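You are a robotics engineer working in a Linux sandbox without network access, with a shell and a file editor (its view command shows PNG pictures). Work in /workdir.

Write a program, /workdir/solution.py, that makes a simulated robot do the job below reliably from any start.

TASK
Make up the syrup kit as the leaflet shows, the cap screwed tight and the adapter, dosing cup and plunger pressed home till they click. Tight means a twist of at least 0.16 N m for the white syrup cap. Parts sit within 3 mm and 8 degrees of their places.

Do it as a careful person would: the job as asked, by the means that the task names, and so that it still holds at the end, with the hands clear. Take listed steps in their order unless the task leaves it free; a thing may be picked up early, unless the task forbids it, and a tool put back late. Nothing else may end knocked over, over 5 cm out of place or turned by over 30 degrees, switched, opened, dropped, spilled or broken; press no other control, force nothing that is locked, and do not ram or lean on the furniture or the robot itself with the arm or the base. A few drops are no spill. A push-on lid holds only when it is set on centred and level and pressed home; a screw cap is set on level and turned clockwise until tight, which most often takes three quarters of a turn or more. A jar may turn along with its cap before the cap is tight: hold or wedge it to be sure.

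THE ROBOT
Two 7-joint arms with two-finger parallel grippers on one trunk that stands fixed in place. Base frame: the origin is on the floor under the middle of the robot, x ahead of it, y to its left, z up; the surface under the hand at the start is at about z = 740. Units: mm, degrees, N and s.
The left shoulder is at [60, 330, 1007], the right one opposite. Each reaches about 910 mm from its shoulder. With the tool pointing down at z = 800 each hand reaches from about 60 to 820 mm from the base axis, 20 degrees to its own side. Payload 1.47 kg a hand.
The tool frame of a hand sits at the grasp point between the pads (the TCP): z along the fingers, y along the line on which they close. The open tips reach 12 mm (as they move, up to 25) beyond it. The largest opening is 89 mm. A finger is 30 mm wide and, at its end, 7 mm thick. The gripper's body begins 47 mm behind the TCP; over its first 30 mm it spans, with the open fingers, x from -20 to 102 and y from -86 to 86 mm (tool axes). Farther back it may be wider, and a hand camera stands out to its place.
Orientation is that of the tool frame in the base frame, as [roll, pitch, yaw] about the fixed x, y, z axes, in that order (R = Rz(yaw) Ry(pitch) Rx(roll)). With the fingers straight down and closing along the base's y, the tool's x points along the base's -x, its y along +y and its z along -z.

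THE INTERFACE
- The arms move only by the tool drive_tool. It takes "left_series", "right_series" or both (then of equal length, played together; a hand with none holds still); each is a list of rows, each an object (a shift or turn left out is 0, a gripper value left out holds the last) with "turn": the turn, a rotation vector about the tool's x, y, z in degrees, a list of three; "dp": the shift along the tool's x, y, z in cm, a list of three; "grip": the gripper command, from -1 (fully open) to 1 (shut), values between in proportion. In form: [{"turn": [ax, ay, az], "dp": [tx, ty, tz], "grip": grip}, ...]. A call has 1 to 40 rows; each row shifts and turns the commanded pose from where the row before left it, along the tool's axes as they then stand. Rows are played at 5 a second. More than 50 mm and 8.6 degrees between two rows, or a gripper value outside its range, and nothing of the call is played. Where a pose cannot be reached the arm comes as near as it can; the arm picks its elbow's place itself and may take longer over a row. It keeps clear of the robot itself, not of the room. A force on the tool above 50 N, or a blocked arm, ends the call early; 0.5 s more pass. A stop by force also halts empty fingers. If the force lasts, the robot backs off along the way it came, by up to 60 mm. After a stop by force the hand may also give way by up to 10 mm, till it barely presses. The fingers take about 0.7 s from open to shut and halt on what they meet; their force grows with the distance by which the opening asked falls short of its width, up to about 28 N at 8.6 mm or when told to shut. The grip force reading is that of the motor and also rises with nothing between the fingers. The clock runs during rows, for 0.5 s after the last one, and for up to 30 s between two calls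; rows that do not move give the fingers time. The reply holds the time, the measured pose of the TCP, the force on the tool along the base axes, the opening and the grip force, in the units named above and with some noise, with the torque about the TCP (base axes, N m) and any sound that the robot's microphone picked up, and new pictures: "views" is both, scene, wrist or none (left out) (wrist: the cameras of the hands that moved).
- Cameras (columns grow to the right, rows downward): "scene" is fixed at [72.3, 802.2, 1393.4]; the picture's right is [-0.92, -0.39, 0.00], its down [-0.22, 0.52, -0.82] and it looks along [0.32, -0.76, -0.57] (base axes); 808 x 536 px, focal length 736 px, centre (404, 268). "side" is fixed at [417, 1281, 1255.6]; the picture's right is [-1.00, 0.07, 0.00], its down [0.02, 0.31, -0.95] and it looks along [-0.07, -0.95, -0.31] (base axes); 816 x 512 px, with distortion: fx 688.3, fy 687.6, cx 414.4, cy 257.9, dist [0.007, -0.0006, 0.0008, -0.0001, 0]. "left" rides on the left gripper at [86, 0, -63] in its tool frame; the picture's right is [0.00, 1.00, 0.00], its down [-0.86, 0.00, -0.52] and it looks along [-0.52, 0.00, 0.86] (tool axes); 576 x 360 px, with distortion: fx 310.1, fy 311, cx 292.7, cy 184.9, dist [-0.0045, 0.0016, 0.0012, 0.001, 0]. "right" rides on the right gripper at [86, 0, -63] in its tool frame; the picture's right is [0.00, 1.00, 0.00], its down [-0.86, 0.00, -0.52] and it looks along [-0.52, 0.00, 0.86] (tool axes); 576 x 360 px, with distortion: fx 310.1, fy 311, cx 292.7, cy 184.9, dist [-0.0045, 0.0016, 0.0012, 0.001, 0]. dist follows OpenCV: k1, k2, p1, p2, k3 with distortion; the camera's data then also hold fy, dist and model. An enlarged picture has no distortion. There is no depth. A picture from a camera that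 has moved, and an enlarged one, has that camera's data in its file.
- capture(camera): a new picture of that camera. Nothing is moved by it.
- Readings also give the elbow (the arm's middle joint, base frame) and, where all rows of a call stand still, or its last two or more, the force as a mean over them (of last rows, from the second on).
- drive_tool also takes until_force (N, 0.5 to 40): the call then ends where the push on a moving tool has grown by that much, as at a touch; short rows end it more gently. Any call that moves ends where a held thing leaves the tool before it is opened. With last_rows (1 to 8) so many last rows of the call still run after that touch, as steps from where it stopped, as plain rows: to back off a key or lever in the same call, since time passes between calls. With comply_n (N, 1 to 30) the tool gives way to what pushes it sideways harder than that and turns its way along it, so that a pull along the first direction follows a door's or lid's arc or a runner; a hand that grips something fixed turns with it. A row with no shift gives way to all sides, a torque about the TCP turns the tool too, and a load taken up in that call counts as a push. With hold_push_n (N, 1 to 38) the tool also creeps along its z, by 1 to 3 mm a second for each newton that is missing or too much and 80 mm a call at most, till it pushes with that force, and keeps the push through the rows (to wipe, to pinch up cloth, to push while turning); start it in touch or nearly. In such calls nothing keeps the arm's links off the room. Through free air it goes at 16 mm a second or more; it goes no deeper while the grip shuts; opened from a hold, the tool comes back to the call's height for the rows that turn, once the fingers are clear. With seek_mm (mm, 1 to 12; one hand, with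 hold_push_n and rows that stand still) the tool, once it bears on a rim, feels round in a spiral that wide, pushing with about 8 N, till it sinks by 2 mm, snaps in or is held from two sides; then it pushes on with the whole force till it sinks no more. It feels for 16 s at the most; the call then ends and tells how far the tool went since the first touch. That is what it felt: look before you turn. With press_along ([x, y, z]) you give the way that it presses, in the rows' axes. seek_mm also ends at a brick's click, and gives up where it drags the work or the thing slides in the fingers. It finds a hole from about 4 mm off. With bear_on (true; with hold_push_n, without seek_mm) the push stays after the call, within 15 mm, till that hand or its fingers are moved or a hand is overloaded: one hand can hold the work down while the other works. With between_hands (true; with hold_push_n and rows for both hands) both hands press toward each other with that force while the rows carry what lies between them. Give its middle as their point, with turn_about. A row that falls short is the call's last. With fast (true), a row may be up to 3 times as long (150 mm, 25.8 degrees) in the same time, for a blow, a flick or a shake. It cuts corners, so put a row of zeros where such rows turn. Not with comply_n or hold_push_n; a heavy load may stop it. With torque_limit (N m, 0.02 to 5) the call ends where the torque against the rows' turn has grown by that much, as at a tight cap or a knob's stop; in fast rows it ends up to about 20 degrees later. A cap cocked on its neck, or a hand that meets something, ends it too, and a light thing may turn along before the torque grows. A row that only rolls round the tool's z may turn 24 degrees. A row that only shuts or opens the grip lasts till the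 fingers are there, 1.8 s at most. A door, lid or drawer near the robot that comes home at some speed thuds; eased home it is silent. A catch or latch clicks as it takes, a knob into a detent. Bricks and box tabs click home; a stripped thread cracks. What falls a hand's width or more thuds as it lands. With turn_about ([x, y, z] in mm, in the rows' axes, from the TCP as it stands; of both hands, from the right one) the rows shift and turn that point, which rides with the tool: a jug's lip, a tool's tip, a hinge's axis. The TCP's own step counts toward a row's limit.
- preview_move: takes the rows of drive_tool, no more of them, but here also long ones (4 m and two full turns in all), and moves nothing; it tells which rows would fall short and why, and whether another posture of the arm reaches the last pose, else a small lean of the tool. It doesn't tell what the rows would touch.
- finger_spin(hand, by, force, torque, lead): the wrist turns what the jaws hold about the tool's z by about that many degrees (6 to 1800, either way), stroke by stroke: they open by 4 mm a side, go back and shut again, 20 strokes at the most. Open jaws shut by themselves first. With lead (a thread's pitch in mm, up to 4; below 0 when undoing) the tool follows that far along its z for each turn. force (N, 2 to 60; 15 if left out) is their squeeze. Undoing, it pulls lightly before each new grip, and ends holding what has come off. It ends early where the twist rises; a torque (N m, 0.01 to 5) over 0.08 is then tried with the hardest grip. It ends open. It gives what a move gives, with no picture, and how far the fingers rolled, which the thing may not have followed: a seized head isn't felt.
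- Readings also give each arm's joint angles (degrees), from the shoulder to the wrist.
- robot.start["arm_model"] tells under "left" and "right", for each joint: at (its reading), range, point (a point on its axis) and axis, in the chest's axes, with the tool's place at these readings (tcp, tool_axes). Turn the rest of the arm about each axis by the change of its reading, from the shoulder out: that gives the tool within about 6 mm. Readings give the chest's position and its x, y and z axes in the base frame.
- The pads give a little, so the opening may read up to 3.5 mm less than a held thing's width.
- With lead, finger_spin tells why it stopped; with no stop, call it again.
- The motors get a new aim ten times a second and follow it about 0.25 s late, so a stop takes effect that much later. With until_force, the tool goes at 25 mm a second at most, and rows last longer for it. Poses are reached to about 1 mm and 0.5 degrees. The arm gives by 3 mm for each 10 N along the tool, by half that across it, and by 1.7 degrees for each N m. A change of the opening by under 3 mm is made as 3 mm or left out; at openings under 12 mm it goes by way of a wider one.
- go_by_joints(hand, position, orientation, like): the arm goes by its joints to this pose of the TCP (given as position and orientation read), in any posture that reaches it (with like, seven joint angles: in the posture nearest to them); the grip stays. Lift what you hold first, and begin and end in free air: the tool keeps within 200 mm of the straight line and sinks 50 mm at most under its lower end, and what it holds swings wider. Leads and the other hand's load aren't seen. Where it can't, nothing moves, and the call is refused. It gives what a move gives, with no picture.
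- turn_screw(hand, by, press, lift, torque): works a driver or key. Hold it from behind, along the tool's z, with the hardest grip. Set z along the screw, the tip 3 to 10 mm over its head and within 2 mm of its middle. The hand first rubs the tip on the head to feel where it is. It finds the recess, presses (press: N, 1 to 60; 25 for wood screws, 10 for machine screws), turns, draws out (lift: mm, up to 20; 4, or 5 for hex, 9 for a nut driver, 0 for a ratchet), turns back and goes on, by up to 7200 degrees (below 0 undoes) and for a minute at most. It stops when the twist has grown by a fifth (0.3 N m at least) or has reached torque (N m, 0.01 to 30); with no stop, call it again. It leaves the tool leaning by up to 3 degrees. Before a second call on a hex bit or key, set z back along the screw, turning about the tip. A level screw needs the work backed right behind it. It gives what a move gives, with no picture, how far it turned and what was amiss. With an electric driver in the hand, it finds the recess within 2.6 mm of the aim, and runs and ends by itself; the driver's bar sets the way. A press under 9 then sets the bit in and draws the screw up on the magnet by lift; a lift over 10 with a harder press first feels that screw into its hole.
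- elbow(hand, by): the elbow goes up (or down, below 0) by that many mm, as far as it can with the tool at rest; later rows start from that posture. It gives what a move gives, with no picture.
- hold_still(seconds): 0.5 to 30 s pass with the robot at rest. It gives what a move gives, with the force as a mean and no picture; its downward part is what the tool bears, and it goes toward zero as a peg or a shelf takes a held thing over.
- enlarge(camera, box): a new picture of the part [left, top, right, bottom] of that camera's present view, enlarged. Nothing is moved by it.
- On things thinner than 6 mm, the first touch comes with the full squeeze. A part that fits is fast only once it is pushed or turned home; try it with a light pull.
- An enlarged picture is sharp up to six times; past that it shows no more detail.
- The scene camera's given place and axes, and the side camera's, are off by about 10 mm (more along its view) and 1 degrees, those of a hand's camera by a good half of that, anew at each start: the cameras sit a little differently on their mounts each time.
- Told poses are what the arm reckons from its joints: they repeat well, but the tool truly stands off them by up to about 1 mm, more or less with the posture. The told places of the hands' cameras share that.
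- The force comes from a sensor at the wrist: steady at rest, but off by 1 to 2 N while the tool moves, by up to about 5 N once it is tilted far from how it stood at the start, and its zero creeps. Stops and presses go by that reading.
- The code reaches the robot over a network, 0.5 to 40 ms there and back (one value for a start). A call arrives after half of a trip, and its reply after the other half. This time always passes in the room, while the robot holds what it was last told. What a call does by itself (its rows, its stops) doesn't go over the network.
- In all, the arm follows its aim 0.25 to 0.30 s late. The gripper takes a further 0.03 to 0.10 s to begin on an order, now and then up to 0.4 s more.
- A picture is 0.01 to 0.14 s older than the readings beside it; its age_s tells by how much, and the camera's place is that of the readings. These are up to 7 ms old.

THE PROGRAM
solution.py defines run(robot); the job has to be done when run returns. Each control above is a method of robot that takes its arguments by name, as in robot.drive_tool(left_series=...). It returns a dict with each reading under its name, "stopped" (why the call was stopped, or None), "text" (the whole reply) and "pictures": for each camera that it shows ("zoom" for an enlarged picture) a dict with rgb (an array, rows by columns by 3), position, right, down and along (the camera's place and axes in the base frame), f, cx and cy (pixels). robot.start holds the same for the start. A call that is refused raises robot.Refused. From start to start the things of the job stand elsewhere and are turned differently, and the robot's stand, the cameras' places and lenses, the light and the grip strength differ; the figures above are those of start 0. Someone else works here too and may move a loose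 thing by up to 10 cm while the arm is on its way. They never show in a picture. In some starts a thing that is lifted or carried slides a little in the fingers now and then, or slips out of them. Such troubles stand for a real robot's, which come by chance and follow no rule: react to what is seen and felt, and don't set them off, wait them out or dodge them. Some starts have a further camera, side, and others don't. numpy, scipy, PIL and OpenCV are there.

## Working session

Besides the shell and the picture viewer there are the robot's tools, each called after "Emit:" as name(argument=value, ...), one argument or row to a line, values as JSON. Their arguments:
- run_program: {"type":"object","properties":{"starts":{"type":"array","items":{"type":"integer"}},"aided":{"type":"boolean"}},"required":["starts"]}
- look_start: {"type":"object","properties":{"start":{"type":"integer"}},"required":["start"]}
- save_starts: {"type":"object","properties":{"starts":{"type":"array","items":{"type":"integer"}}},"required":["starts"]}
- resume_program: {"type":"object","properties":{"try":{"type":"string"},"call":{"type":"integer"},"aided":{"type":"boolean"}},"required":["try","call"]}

Start 0 reads:
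time: 0.0
left_position: [402.2, 229.1, 1043.6]
left_orientation: [-180.0, 0.0, 180.0]
left_force: [0.0, 0.0, 0.0]
left_torque: [0.0, 0.0, 0.0]
left_width: 88.8
left_finger_force: 0.0
left_joint angles: [54.0, -28.3, -30.1, 127.1, -14.0, 78.3, -150.1]
left_elbow: [23.0, 425.0, 1286.9]
right_position: [388.9, -44.6, 1052.0]
right_orientation: [180.0, 0.0, -180.0]
right_force: [0.0, 0.0, 0.0]
right_torque: [0.0, 0.0, 0.0]
right_width: 88.8
right_finger_force: 0.1
right_joint angles: [36.8, -8.6, 3.8, 112.3, 0.6, 76.3, -139.6]
right_elbow: [64.9, -321.9, 1304.9]
chest position: [0.1, -0.1, 1007.0]
chest axes: [[1.0, 0.0004, 0.0], [-0.0004, 1.0, 0.0], [0.0, 0.0, 1.0]]
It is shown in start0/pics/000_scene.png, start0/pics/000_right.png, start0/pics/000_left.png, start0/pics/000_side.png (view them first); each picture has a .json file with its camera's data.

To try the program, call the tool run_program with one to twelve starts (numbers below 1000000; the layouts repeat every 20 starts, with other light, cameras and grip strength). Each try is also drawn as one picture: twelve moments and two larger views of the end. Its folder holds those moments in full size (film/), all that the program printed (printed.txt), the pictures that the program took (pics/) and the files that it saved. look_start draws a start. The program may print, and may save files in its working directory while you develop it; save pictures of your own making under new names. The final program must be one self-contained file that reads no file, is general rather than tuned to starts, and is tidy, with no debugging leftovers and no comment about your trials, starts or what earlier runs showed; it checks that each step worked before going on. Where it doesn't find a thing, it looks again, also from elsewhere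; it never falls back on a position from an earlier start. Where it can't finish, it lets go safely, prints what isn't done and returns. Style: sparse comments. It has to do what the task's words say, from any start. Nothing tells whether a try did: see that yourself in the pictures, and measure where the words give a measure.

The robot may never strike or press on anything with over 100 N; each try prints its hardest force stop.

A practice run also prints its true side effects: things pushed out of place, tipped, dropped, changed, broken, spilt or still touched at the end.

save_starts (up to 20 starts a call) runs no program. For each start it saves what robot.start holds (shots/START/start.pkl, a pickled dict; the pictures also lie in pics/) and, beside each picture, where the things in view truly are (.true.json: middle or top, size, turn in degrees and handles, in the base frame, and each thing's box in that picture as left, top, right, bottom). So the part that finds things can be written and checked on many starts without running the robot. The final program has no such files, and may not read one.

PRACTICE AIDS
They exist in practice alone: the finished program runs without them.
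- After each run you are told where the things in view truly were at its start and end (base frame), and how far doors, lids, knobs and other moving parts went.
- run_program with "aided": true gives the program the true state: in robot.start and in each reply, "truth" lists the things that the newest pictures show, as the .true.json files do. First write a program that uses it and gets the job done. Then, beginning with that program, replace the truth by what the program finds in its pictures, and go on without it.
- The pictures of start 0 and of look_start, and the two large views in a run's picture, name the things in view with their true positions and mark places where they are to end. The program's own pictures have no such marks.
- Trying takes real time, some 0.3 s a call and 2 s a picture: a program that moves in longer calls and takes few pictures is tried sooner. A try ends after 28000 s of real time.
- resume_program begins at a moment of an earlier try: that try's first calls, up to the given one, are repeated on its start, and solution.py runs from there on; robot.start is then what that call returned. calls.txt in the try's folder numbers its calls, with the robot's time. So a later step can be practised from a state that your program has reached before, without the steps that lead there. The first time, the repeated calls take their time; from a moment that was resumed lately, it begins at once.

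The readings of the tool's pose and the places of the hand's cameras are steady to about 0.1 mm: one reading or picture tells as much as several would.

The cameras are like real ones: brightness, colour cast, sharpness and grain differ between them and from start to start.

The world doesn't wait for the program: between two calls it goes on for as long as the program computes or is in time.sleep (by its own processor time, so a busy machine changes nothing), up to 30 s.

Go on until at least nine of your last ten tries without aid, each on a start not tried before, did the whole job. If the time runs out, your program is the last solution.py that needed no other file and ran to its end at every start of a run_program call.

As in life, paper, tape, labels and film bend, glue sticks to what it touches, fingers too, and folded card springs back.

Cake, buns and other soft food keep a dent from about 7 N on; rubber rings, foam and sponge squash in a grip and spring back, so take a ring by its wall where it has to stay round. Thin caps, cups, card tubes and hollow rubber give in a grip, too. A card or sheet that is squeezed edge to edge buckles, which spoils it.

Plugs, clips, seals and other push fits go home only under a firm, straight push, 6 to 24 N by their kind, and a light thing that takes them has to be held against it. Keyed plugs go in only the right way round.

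```bash
cd /workdir; ls -laR . | head -50; cat start0/pics/*.json; nproc; python3 -c "import sys,numpy,scipy,cv2,PIL;print(sys.version,numpy.__version__,scipy.__version__,cv2.__version__,PIL.__version__)"
```

```text
.:
total 16
drwxr-xr-x  4 agent agent 4096 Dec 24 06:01 .
drwxr-xr-x 22 root  root  4096 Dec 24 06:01 ..
drwxr-xr-x  2 agent agent 4096 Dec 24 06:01 pics
drwxr-xr-x  3 agent agent 4096 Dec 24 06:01 start0

./pics:
total 8
drwxr-xr-x 2 agent agent 4096 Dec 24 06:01 .
drwxr-xr-x 4 agent agent 4096 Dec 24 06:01 ..

./start0:
total 12
drwxr-xr-x 3 agent agent 4096 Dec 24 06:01 .
drwxr-xr-x 4 agent agent 4096 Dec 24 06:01 ..
drwxr-xr-x 2 agent agent 4096 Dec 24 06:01 pics

./start0/pics:
total 1568
drwxr-xr-x 2 agent agent   4096 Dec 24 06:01 .
drwxr-xr-x 3 agent agent   4096 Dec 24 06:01 ..
-rw-r--r-- 1 agent agent    271 Jan  1  1970 000_left.json
-rw-r--r-- 1 agent agent 224414 Jan  1  1970 000_left.png
-rw-r--r-- 1 agent agent    272 Jan  1  1970 000_right.json
-rw-r--r-- 1 agent agent 279516 Jan  1  1970 000_right.png
-rw-r--r-- 1 agent agent    195 Jan  1  1970 000_scene.json
-rw-r--r-- 1 agent agent 532985 Jan  1  1970 000_scene.png
-rw-r--r-- 1 agent agent    273 Jan  1  1970 000_side.json
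-rw-r--r-- 1 agent agent 532694 Jan  1  1970 000_side.png
{"position": [315.8, 228.9, 1106.7], "right": [-0.0003, 1.0, -0.001], "down": [0.8553, 0.0008, 0.5182], "along": [0.5182, -0.0006, -0.8553], "f": 310.1, "cx": 292.7, "cy": 184.9, "fy": 311.0, "dist": [-0.0045, 0.0016, 0.0012, 0.001, 0], "model": "radial", "age_s": 0.106}{"position": [302.1, -44.0, 1114.9], "right": [-0.0006, 1.0, -0.0007], "down": [0.8558, 0.0008, 0.5174], "along": [0.5174, -0.0003, -0.8558], "f": 310.1, "cx": 292.7, "cy": 184.9, "fy": 311.0, "dist": [-0.0045, 0.0016, 0.0012, 0.001, 0], "model": "radial", "age_s": 0.109}{"position": [72.3, 802.2, 1393.4], "right": [-0.9195, -0.3932, 0.0], "down": [-0.2234, 0.5225, -0.8228], "along": [0.3235, -0.7566, -0.5683], "f": 736.3, "cx": 404.0, "cy": 268.0, "age_s": 0.11}{"position": [417.0, 1281.0, 1255.6], "right": [-0.9975, 0.0704, 0.0], "down": [0.0217, 0.308, -0.9511], "along": [-0.067, -0.9488, -0.3087], "f": 688.3, "cx": 414.4, "cy": 257.9, "fy": 687.6, "dist": [0.007, -0.0006, 0.0008, -0.0001, 0], "model": "radial", "age_s": 0.114}2
3.13.15 (main, Aug  5 2026, 12:25:43) [GCC 15.3.0] 2.3.5 1.16.1 4.12.0 12.3.0
```

View /workdir/start0/pics/000_scene.png

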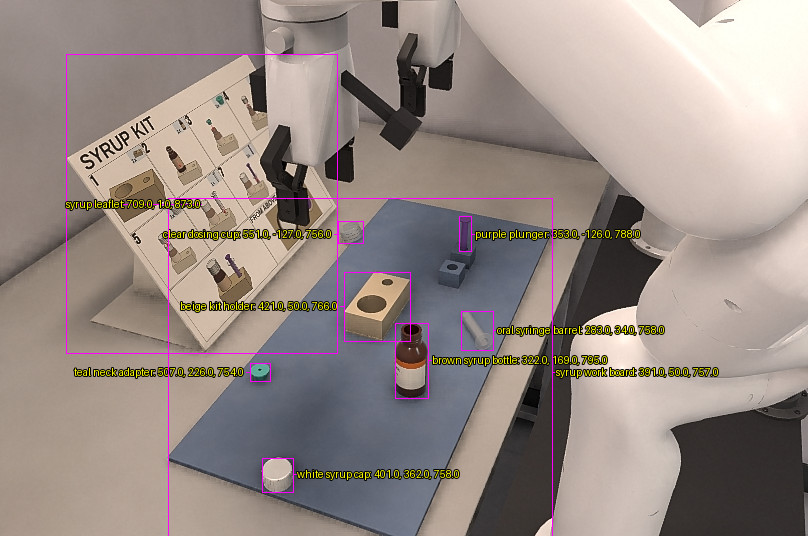

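View /workdir/start0/pics/000_right.png

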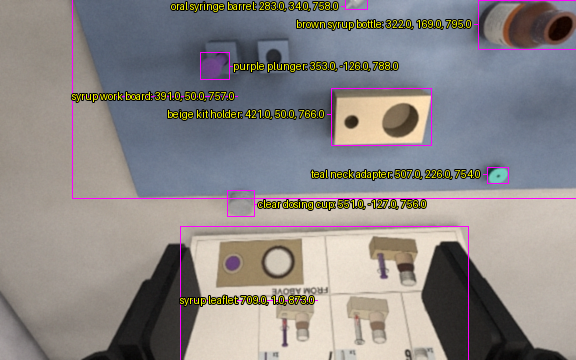

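View /workdir/start0/pics/000_left.png

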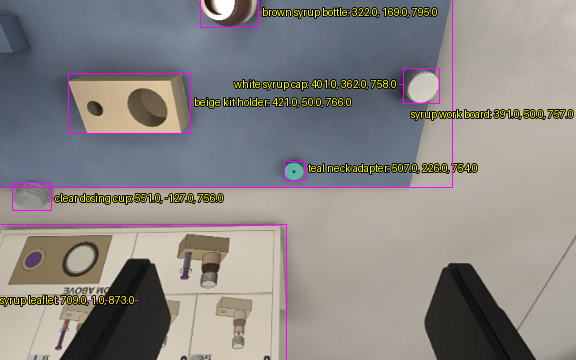

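View /workdir/start0/pics/000_side.png

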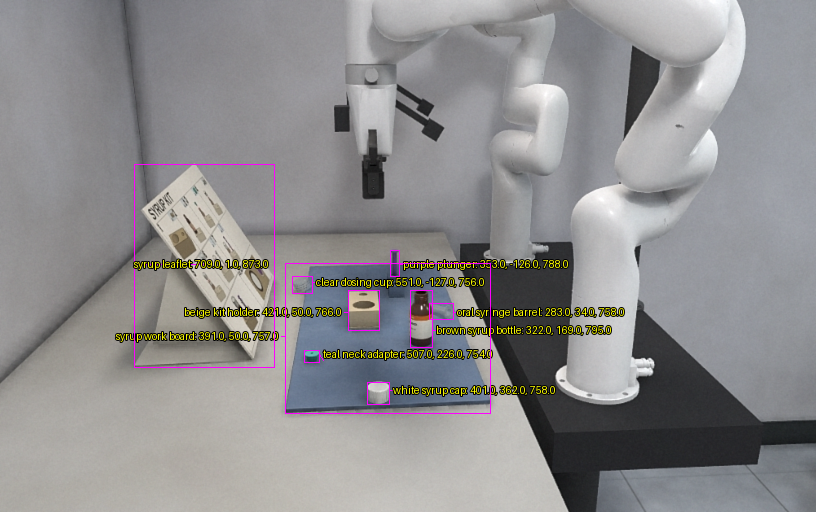

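Emit:
save_starts(
  starts=[0,1,2,3,4,5,6,7,8,9,10,11,12,13,14,15,16,17,18,19],
)

```text
shots/0: start.pkl, pics/000_scene.true.json, pics/000_right.true.json, pics/000_left.true.json, pics/000_side.true.json
shots/1: start.pkl, pics/000_scene.true.json, pics/000_right.true.json, pics/000_left.true.json, pics/000_side.true.json
shots/2: start.pkl, pics/000_scene.true.json, pics/000_right.true.json, pics/000_left.true.json, pics/000_side.true.json
shots/3: start.pkl, pics/000_scene.true.json, pics/000_right.true.json, pics/000_left.true.json, pics/000_side.true.json
shots/4: start.pkl, pics/000_scene.true.json, pics/000_right.true.json, pics/000_left.true.json, pics/000_side.true.json
shots/5: start.pkl, pics/000_scene.true.json, pics/000_right.true.json, pics/000_left.true.json, pics/000_side.true.json
shots/6: start.pkl, pics/000_scene.true.json, pics/000_right.true.json, pics/000_left.true.json, pics/000_side.true.json
shots/7: start.pkl, pics/000_scene.true.json, pics/000_right.true.json, pics/000_left.true.json, pics/000_side.true.json
shots/8: start.pkl, pics/000_scene.true.json, pics/000_right.true.json, pics/000_left.true.json, pics/000_side.true.json
shots/9: start.pkl, pics/000_scene.true.json, pics/000_right.true.json, pics/000_left.true.json, pics/000_side.true.json
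shots/10: start.pkl, pics/000_scene.true.json, pics/000_right.true.json, pics/000_left.true.json, pics/000_side.true.json
shots/11: start.pkl, pics/000_scene.true.json, pics/000_right.true.json, pics/000_left.true.json, pics/000_side.true.json
shots/12: start.pkl, pics/000_scene.true.json, pics/000_right.true.json, pics/000_left.true.json, pics/000_side.true.json
shots/13: start.pkl, pics/000_scene.true.json, pics/000_right.true.json, pics/000_left.true.json, pics/000_side.true.json
shots/14: start.pkl, pics/000_scene.true.json, pics/000_right.true.json, pics/000_left.true.json, pics/000_side.true.json
shots/15: start.pkl, pics/000_scene.true.json, pics/000_right.true.json, pics/000_left.true.json, pics/000_side.true.json
shots/16: start.pkl, pics/000_scene.true.json, pics/000_right.true.json, pics/000_left.true.json, pics/000_side.true.json
shots/17: start.pkl, pics/000_scene.true.json, pics/000_right.true.json, pics/000_left.true.json, pics/000_side.true.json
shots/18: start.pkl, pics/000_scene.true.json, pics/000_right.true.json, pics/000_left.true.json, pics/000_side.true.json
shots/19: start.pkl, pics/000_scene.true.json, pics/000_right.true.json, pics/000_left.true.json, pics/000_side.true.json
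```

```bash
cd /workdir; cat > solution.py <<'EOF'
import numpy as np
def run(robot):
    s = robot.start
    print({k:(v if k!='pictures' else list(v)) for k,v in s.items()})
    r = robot.enlarge(camera='scene', box=[60,50,340,350])
    print(r['text'])
    print({k:(v if k!='rgb' else v.shape) for k,v in r['pictures']['zoom'].items()})
    for box in ([70,130,210,260],[150,60,290,200],[130,200,270,340],[330,200,530,400]):
        r = robot.enlarge(camera='scene', box=box)
    r = robot.enlarge(camera='right', box=[180,220,470,360])
    print(dir(robot))
EOF
```

```text
(no output)
```

Emit:
run_program(
  starts=[0],
  aided=true,
)

```text
start 0: the program ran to its end; ended at 0 s after 6 calls; force stops 0; side effects: none; picture: runs/002_start0/film.png
truly, at the start (base frame, mm): beige kit holder middle [421.0, 50.0, 766.0], turned -89.0 degrees; brown syrup bottle middle [322.0, 169.0, 795.0], turned 101.0 degrees; oral syringe barrel middle [283.0, 34.0, 758.0], turned -140.0 degrees; teal neck adapter middle [507.0, 226.0, 754.0], turned 49.0 degrees; white syrup cap middle [401.0, 362.0, 758.0], turned -125.0 degrees; clear dosing cup middle [551.0, -127.0, 756.0], turned 5.0 degrees; purple plunger middle [353.0, -126.0, 788.0], turned -89.0 degrees; syrup work board middle [391.0, 50.0, 757.0], turned -89.0 degrees; syrup leaflet middle [709.0, 1.0, 873.0], turned -88.0 degrees
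truly, at the end (base frame, mm): beige kit holder middle [421.0, 50.0, 766.0], turned -89.0 degrees; brown syrup bottle middle [322.0, 169.0, 795.0], turned 101.0 degrees; oral syringe barrel middle [283.0, 34.0, 758.0], turned -140.0 degrees; teal neck adapter middle [507.0, 226.0, 754.0], turned 49.0 degrees; white syrup cap middle [401.0, 362.0, 758.0], turned -125.0 degrees; clear dosing cup middle [551.0, -127.0, 756.0], turned 5.0 degrees; purple plunger middle [353.0, -126.0, 788.0], turned -89.0 degrees; syrup work board middle [391.0, 50.0, 757.0], turned -89.0 degrees; syrup leaflet middle [709.0, 1.0, 873.0], turned -88.0 degrees
0], 'size': [660.0, 300.0, 34.0], 'yaw': -89.0, 'tilt': 0, 'foot_top_z': [740.0, 774.0]}, {'name': 'syrup leaflet', 'centre': [709.0, 1.0, 873.0], 'size': [420.0, 193.0, 265.0], 'yaw': -88.0, 'tilt': 0, 'foot_top_z': [740.0, 1005.0]}], 'pictures': ['scene', 'right', 'left', 'side'], 'arm_model': {'left': {'at': [54.02, -28.29, -30.08, 127.06, -14.04, 78.26, -150.12], 'range': [[-175.0, 175.0], [-116.0, 118.0], [-175.0, 175.0], [-3.0, 181.0], [-175.0, 175.0], [-95.0, 178.0], [-175.0, 175.0]], 'point': [[60.0, 330.0, 0.0], [60.0, 330.0, 0.0], [-21.6, 442.4, 258.0], [23.2, 425.5, 279.5], [336.5, 267.0, 283.5], [336.5, 267.0, 283.5], [402.4, 229.1, 186.5]], 'axis': [[0.0, 0.0, -1.0], [0.8092, 0.5875, 0.0], [0.2785, -0.3835, -0.8805], [0.4409, 0.8656, -0.2376], [-0.8487, 0.4881, 0.2034], [0.4986, 0.8669, -0.0001], [0.0, 0.0001, 1.0]], 'slides': [False, False, False, False, False, False, False], 'tcp': [402.4, 229.1, 36.7], 'tool_axes': [[-1.0, 0.0003, 0.0], [0.0003, 1.0, -0.0001], [0.0, -0.0001, -1.0]]}, 'right': {'at': [36.83, -8.58, 3.77, 112.26, 0.59, 76.34, -139.58], 'range': [[-175.0, 175.0], [-116.0, 118.0], [-175.0, 175.0], [-3.0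, 181.0], [-175.0, 175.0], [-95.0, 178.0], [-175.0, 175.0]], 'point': [[60.0, -330.0, 0.0], [60.0, -330.0, 0.0], [25.0, -356.2, 289.7], [64.4, -322.4, 297.5], [331.2, -94.2, 291.8], [331.2, -94.2, 291.8], [389.0, -44.9, 194.7]], 'axis': [[0.0, 0.0, 1.0], [-0.5995, 0.8004, 0.0], [-0.1195, -0.0895, 0.9888], [-0.6501, 0.7597, -0.0098], [0.7397, 0.6299, -0.2367], [-0.6483, 0.7614, 0.0002], [-0.0005, -0.0002, -1.0]], 'slides': [False, False, False, False, False, False, False], 'tcp': [388.9, -44.9, 44.9], 'tool_axes': [[-1.0, 0.0, 0.0005], [0.0, 1.0, -0.0002], [-0.0005, -0.0002, -1.0]]}}}
1.79 times; it has an f, cx and cy of its own
{'position': array([  72.3,  802.2, 1393.4]), 'right': array([-0.9195, -0.3932,  0.    ]), 'down': array([-0.2234,  0.5225, -0.8228]), 'along': array([ 0.3235, -0.7566, -0.5683]), 'f': 1315.6, 'cx': 721.8, 'cy': 389.5, 'age_s': 0.127, 'rgb': (536, 808, 3)}
['Refused', '__class__', '__delattr__', '__dict__', '__dir__', '__doc__', '__eq__', '__firstlineno__', '__format__', '__ge__', '__getattr__', '__getattribute__', '__getstate__', '__gt__', '__hash__', '__init__', '__init_subclass__', '__le__', '__lt__', '__module__', '__ne__', '__new__', '__reduce__', '__reduce_ex__', '__repr__', '__setattr__', '__sizeof__', '__static_attributes__', '__str__', '__subclasshook__', '__weakref__', '_answer', '_n', 'start']
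```

```bash
cd /workdir; ls -R runs | head -50; cat runs/002_start0/printed.txt | head -c 6000; echo; cat shots/0/pics/000_scene.true.json
```

```text
runs:
002_start0

runs/002_start0:
calls.txt
film
film.png
pics
printed.txt
solution.py

runs/002_start0/film:
00_0s.png
01_0s.png
02_0s.png
03_0s.png
04_0s.png
05_0s.png
06_0s.png
07_0s.png
08_0s.png
09_0s.png
10_0s.png
11_0s.png

runs/002_start0/pics:
000_left.json
000_left.png
000_right.json
000_right.png
000_scene.json
000_scene.png
000_side.json
000_side.png
001_zoom.json
001_zoom.png
002_zoom.json
002_zoom.png
003_zoom.json
003_zoom.png
004_zoom.json
004_zoom.png
005_zoom.json
005_zoom.png
006_zoom.json
006_zoom.png
{'stopped': None, 'text': 'time: 0.0\nleft_position: [402.2, 229.1, 1043.6]\nleft_orientation: [-180.0, 0.0, 180.0]\nleft_force: [0.0, 0.0, 0.0]\nleft_torque: [0.0, 0.0, 0.0]\nleft_width: 88.8\nleft_finger_force: 0.0\nleft_joint angles: [54.0, -28.3, -30.1, 127.1, -14.0, 78.3, -150.1]\nleft_elbow: [23.0, 425.0, 1286.9]\nright_position: [388.9, -44.6, 1052.0]\nright_orientation: [180.0, 0.0, -180.0]\nright_force: [0.0, 0.0, 0.0]\nright_torque: [0.0, 0.0, 0.0]\nright_width: 88.8\nright_finger_force: 0.1\nright_joint angles: [36.8, -8.6, 3.8, 112.3, 0.6, 76.3, -139.6]\nright_elbow: [64.9, -321.9, 1304.9]\nchest position: [0.1, -0.1, 1007.0]\nchest axes: [[1.0, 0.0004, 0.0], [-0.0004, 1.0, 0.0], [0.0, 0.0, 1.0]]', 'time': 0.0, 'left_position': [402.2, 229.1, 1043.6], 'left_orientation': [-180.0, 0.0, 180.0], 'left_force': [0.0, 0.0, 0.0], 'left_torque': [0.0, 0.0, 0.0], 'left_width': 88.8, 'left_finger_force': 0.0, 'left_joint angles': [54.0, -28.3, -30.1, 127.1, -14.0, 78.3, -150.1], 'left_elbow': [23.0, 425.0, 1286.9], 'right_position': [388.9, -44.6, 1052.0], 'right_orientation': [180.0, 0.0, -180.0], 'right_force':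 [0.0, 0.0, 0.0], 'right_torque': [0.0, 0.0, 0.0], 'right_width': 88.8, 'right_finger_force': 0.1, 'right_joint angles': [36.8, -8.6, 3.8, 112.3, 0.6, 76.3, -139.6], 'right_elbow': [64.9, -321.9, 1304.9], 'chest position': [0.1, -0.1, 1007.0], 'chest axes': [[1.0, 0.0004, 0.0], [-0.0004, 1.0, 0.0], [0.0, 0.0, 1.0]], 'truth': [{'name': 'beige kit holder', 'centre': [421.0, 50.0, 766.0], 'size': [104.0, 56.0, 36.0], 'yaw': -89.0, 'tilt': 0, 'foot_top_z': [748.0, 784.0]}, {'name': 'brown syrup bottle', 'centre': [322.0, 169.0, 795.0], 'size': [40.0, 40.0, 94.0], 'yaw': 101.0, 'tilt': 0, 'foot_top_z': [748.0, 842.0]}, {'name': 'oral syringe barrel', 'centre': [283.0, 34.0, 758.0], 'size': [26.0, 26.0, 76.0], 'yaw': -140.0, 'tilt': 85, 'foot_top_z': [742.0, 774.0]}, {'name': 'teal neck adapter', 'centre': [507.0, 226.0, 754.0], 'size': [24.0, 24.0, 13.0], 'yaw': 49.0, 'tilt': 0, 'foot_top_z': [748.0, 761.0]}, {'name': 'white syrup cap', 'centre': [401.0, 362.0, 758.0], 'size': [32.0, 32.0, 20.0], 'yaw': -125.0, 'tilt': 0, 'foot_top_z': [748.0, 768.0]}, {'name': 'clear dosing cup', 'centre': [551.0, -127.0, 756.0], 'size': [36.0, 36.0, 22.0], 'yaw': 5.0, 'tilt': 21, 'foot_top_z': [740.0, 773.0]}, {'name': 'purple plunger', 'centre': [353.0, -126.0, 788.0], 'size': [18.0, 18.0, 80.0], 'yaw': -89.0, 'tilt': 0, 'foot_top_z': [748.0, 828.0]}, {'name': 'syrup work board', 'centre': [391.0, 50.0, 757.0], 'size': [660.0, 300.0, 34.0], 'yaw': -89.0, 'tilt': 0, 'foot_top_z': [740.0, 774.0]}, {'name': 'syrup leaflet', 'centre': [709.0, 1.0, 873.0], 'size': [420.0, 193.0, 265.0], 'yaw': -88.0, 'tilt': 0, 'foot_top_z': [740.0, 1005.0]}], 'pictures': ['scene', 'right', 'left', 'side'], 'arm_model': {'left': {'at': [54.02, -28.29, -30.08, 127.06, -14.04, 78.26, -150.12], 'range': [[-175.0,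 175.0], [-116.0, 118.0], [-175.0, 175.0], [-3.0, 181.0], [-175.0, 175.0], [-95.0, 178.0], [-175.0, 175.0]], 'point': [[60.0, 330.0, 0.0], [60.0, 330.0, 0.0], [-21.6, 442.4, 258.0], [23.2, 425.5, 279.5], [336.5, 267.0, 283.5], [336.5, 267.0, 283.5], [402.4, 229.1, 186.5]], 'axis': [[0.0, 0.0, -1.0], [0.8092, 0.5875, 0.0], [0.2785, -0.3835, -0.8805], [0.4409, 0.8656, -0.2376], [-0.8487, 0.4881, 0.2034], [0.4986, 0.8669, -0.0001], [0.0, 0.0001, 1.0]], 'slides': [False, False, False, False, False, False, False], 'tcp': [402.4, 229.1, 36.7], 'tool_axes': [[-1.0, 0.0003, 0.0], [0.0003, 1.0, -0.0001], [0.0, -0.0001, -1.0]]}, 'right': {'at': [36.83, -8.58, 3.77, 112.26, 0.59, 76.34, -139.58], 'range': [[-175.0, 175.0], [-116.0, 118.0], [-175.0, 175.0], [-3.0, 181.0], [-175.0, 175.0], [-95.0, 178.0], [-175.0, 175.0]], 'point': [[60.0, -330.0, 0.0], [60.0, -330.0, 0.0], [25.0, -356.2, 289.7], [64.4, -322.4, 297.5], [331.2, -94.2, 291.8], [331.2, -94.2, 291.8], [389.0, -44.9, 194.7]], 'axis': [[0.0, 0.0, 1.0], [-0.5995, 0.8004, 0.0], [-0.1195, -0.0895, 0.9888], [-0.6501, 0.7597, -0.0098], [0.7397, 0.6299, -0.2367], [-0.6483, 0.7614, 0.0002], [-0.0005, -0.0002, -1.0]], 'slides': [False, False, False, False, False, False, False], 'tcp': [388.9, -44.9, 44.9], 'tool_axes': [[-1.0, 0.0, 0.0005], [0.0, 1.0, -0.0002], [-0.0005, -0.0002, -1.0]]}}}
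1.79 times; it has an f, cx and cy of its own
{'position': array([  72.3,  802.2, 1393.4]), 'right': array([-0.9195, -0.3932,  0.    ]), 'down': array([-0.2234,  0.5225, -0.8228]), 'along': array([ 0.3235, -0.7566, -0.5683]), 'f': 1315.6, 'cx': 721.8, 'cy': 389.5, 'age_s': 0.127, 'rgb': (536, 808, 3)}
['Refused', '__class__', '__delattr__', '__dict__', '__dir__', '__doc__', '__eq__', '__firstlineno__', '__format__', '__ge__', '__getattr__', '__getattribute__', '__getstate__', '__gt__', '__hash__', '__init__', '__init_subclass__', '__le__', '__lt__', '__module__', '__ne__', '__new__', '__reduce__', '__reduce_ex__', '__repr__', '__setattr__', '__sizeof__', '__static_attributes__', '__str__', '__subclasshook__', '__weakref__', '_answer', '_n', 'start']

{"time_s": 0.0, "things": [{"name": "beige kit holder", "centre": [421.0, 50.0, 766.0], "size": [104.0, 56.0, 36.0], "yaw": -89.0, "tilt": 0, "foot_top_z": [748.0, 784.0], "box": [344, 272, 410, 341]}, {"name": "brown syrup bottle", "centre": [322.0, 169.0, 795.0], "size": [40.0, 40.0, 94.0], "yaw": 101.0, "tilt": 0, "foot_top_z": [748.0, 842.0], "box": [395, 323, 428, 398]}, {"name": "oral syringe barrel", "centre": [283.0, 34.0, 758.0], "size": [26.0, 26.0, 76.0], "yaw": -140.0, "tilt": 85, "foot_top_z": [742.0, 774.0], "box": [461, 311, 493, 350]}, {"name": "teal neck adapter", "centre": [507.0, 226.0, 754.0], "size": [24.0, 24.0, 13.0], "yaw": 49.0, "tilt": 0, "foot_top_z": [748.0, 761.0], "box": [250, 363, 270, 381]}, {"name": "white syrup cap", "centre": [401.0, 362.0, 758.0], "size": [32.0, 32.0, 20.0], "yaw": -125.0, "tilt": 0, "foot_top_z": [748.0, 768.0], "box": [262, 458, 293, 492]}, {"name": "clear dosing cup", "centre": [551.0, -127.0, 756.0], "size": [36.0, 36.0, 22.0], "yaw": 5.0, "tilt": 21, "foot_top_z": [740.0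, 773.0], "box": [338, 221, 363, 243]}, {"name": "purple plunger", "centre": [353.0, -126.0, 788.0], "size": [18.0, 18.0, 80.0], "yaw": -89.0, "tilt": 0, "foot_top_z": [748.0, 828.0], "box": [459, 216, 471, 251]}, {"name": "syrup work board", "centre": [391.0, 50.0, 757.0], "size": [660.0, 300.0, 34.0], "yaw": -89.0, "tilt": 0, "foot_top_z": [740.0, 774.0], "box": [168, 198, 552, 536]}, {"name": "syrup leaflet", "centre": [709.0, 1.0, 873.0], "size": [420.0, 193.0, 265.0], "yaw": -88.0, "tilt": 0, "foot_top_z": [740.0, 1005.0], "box": [66, 54, 337, 353]}]}
```

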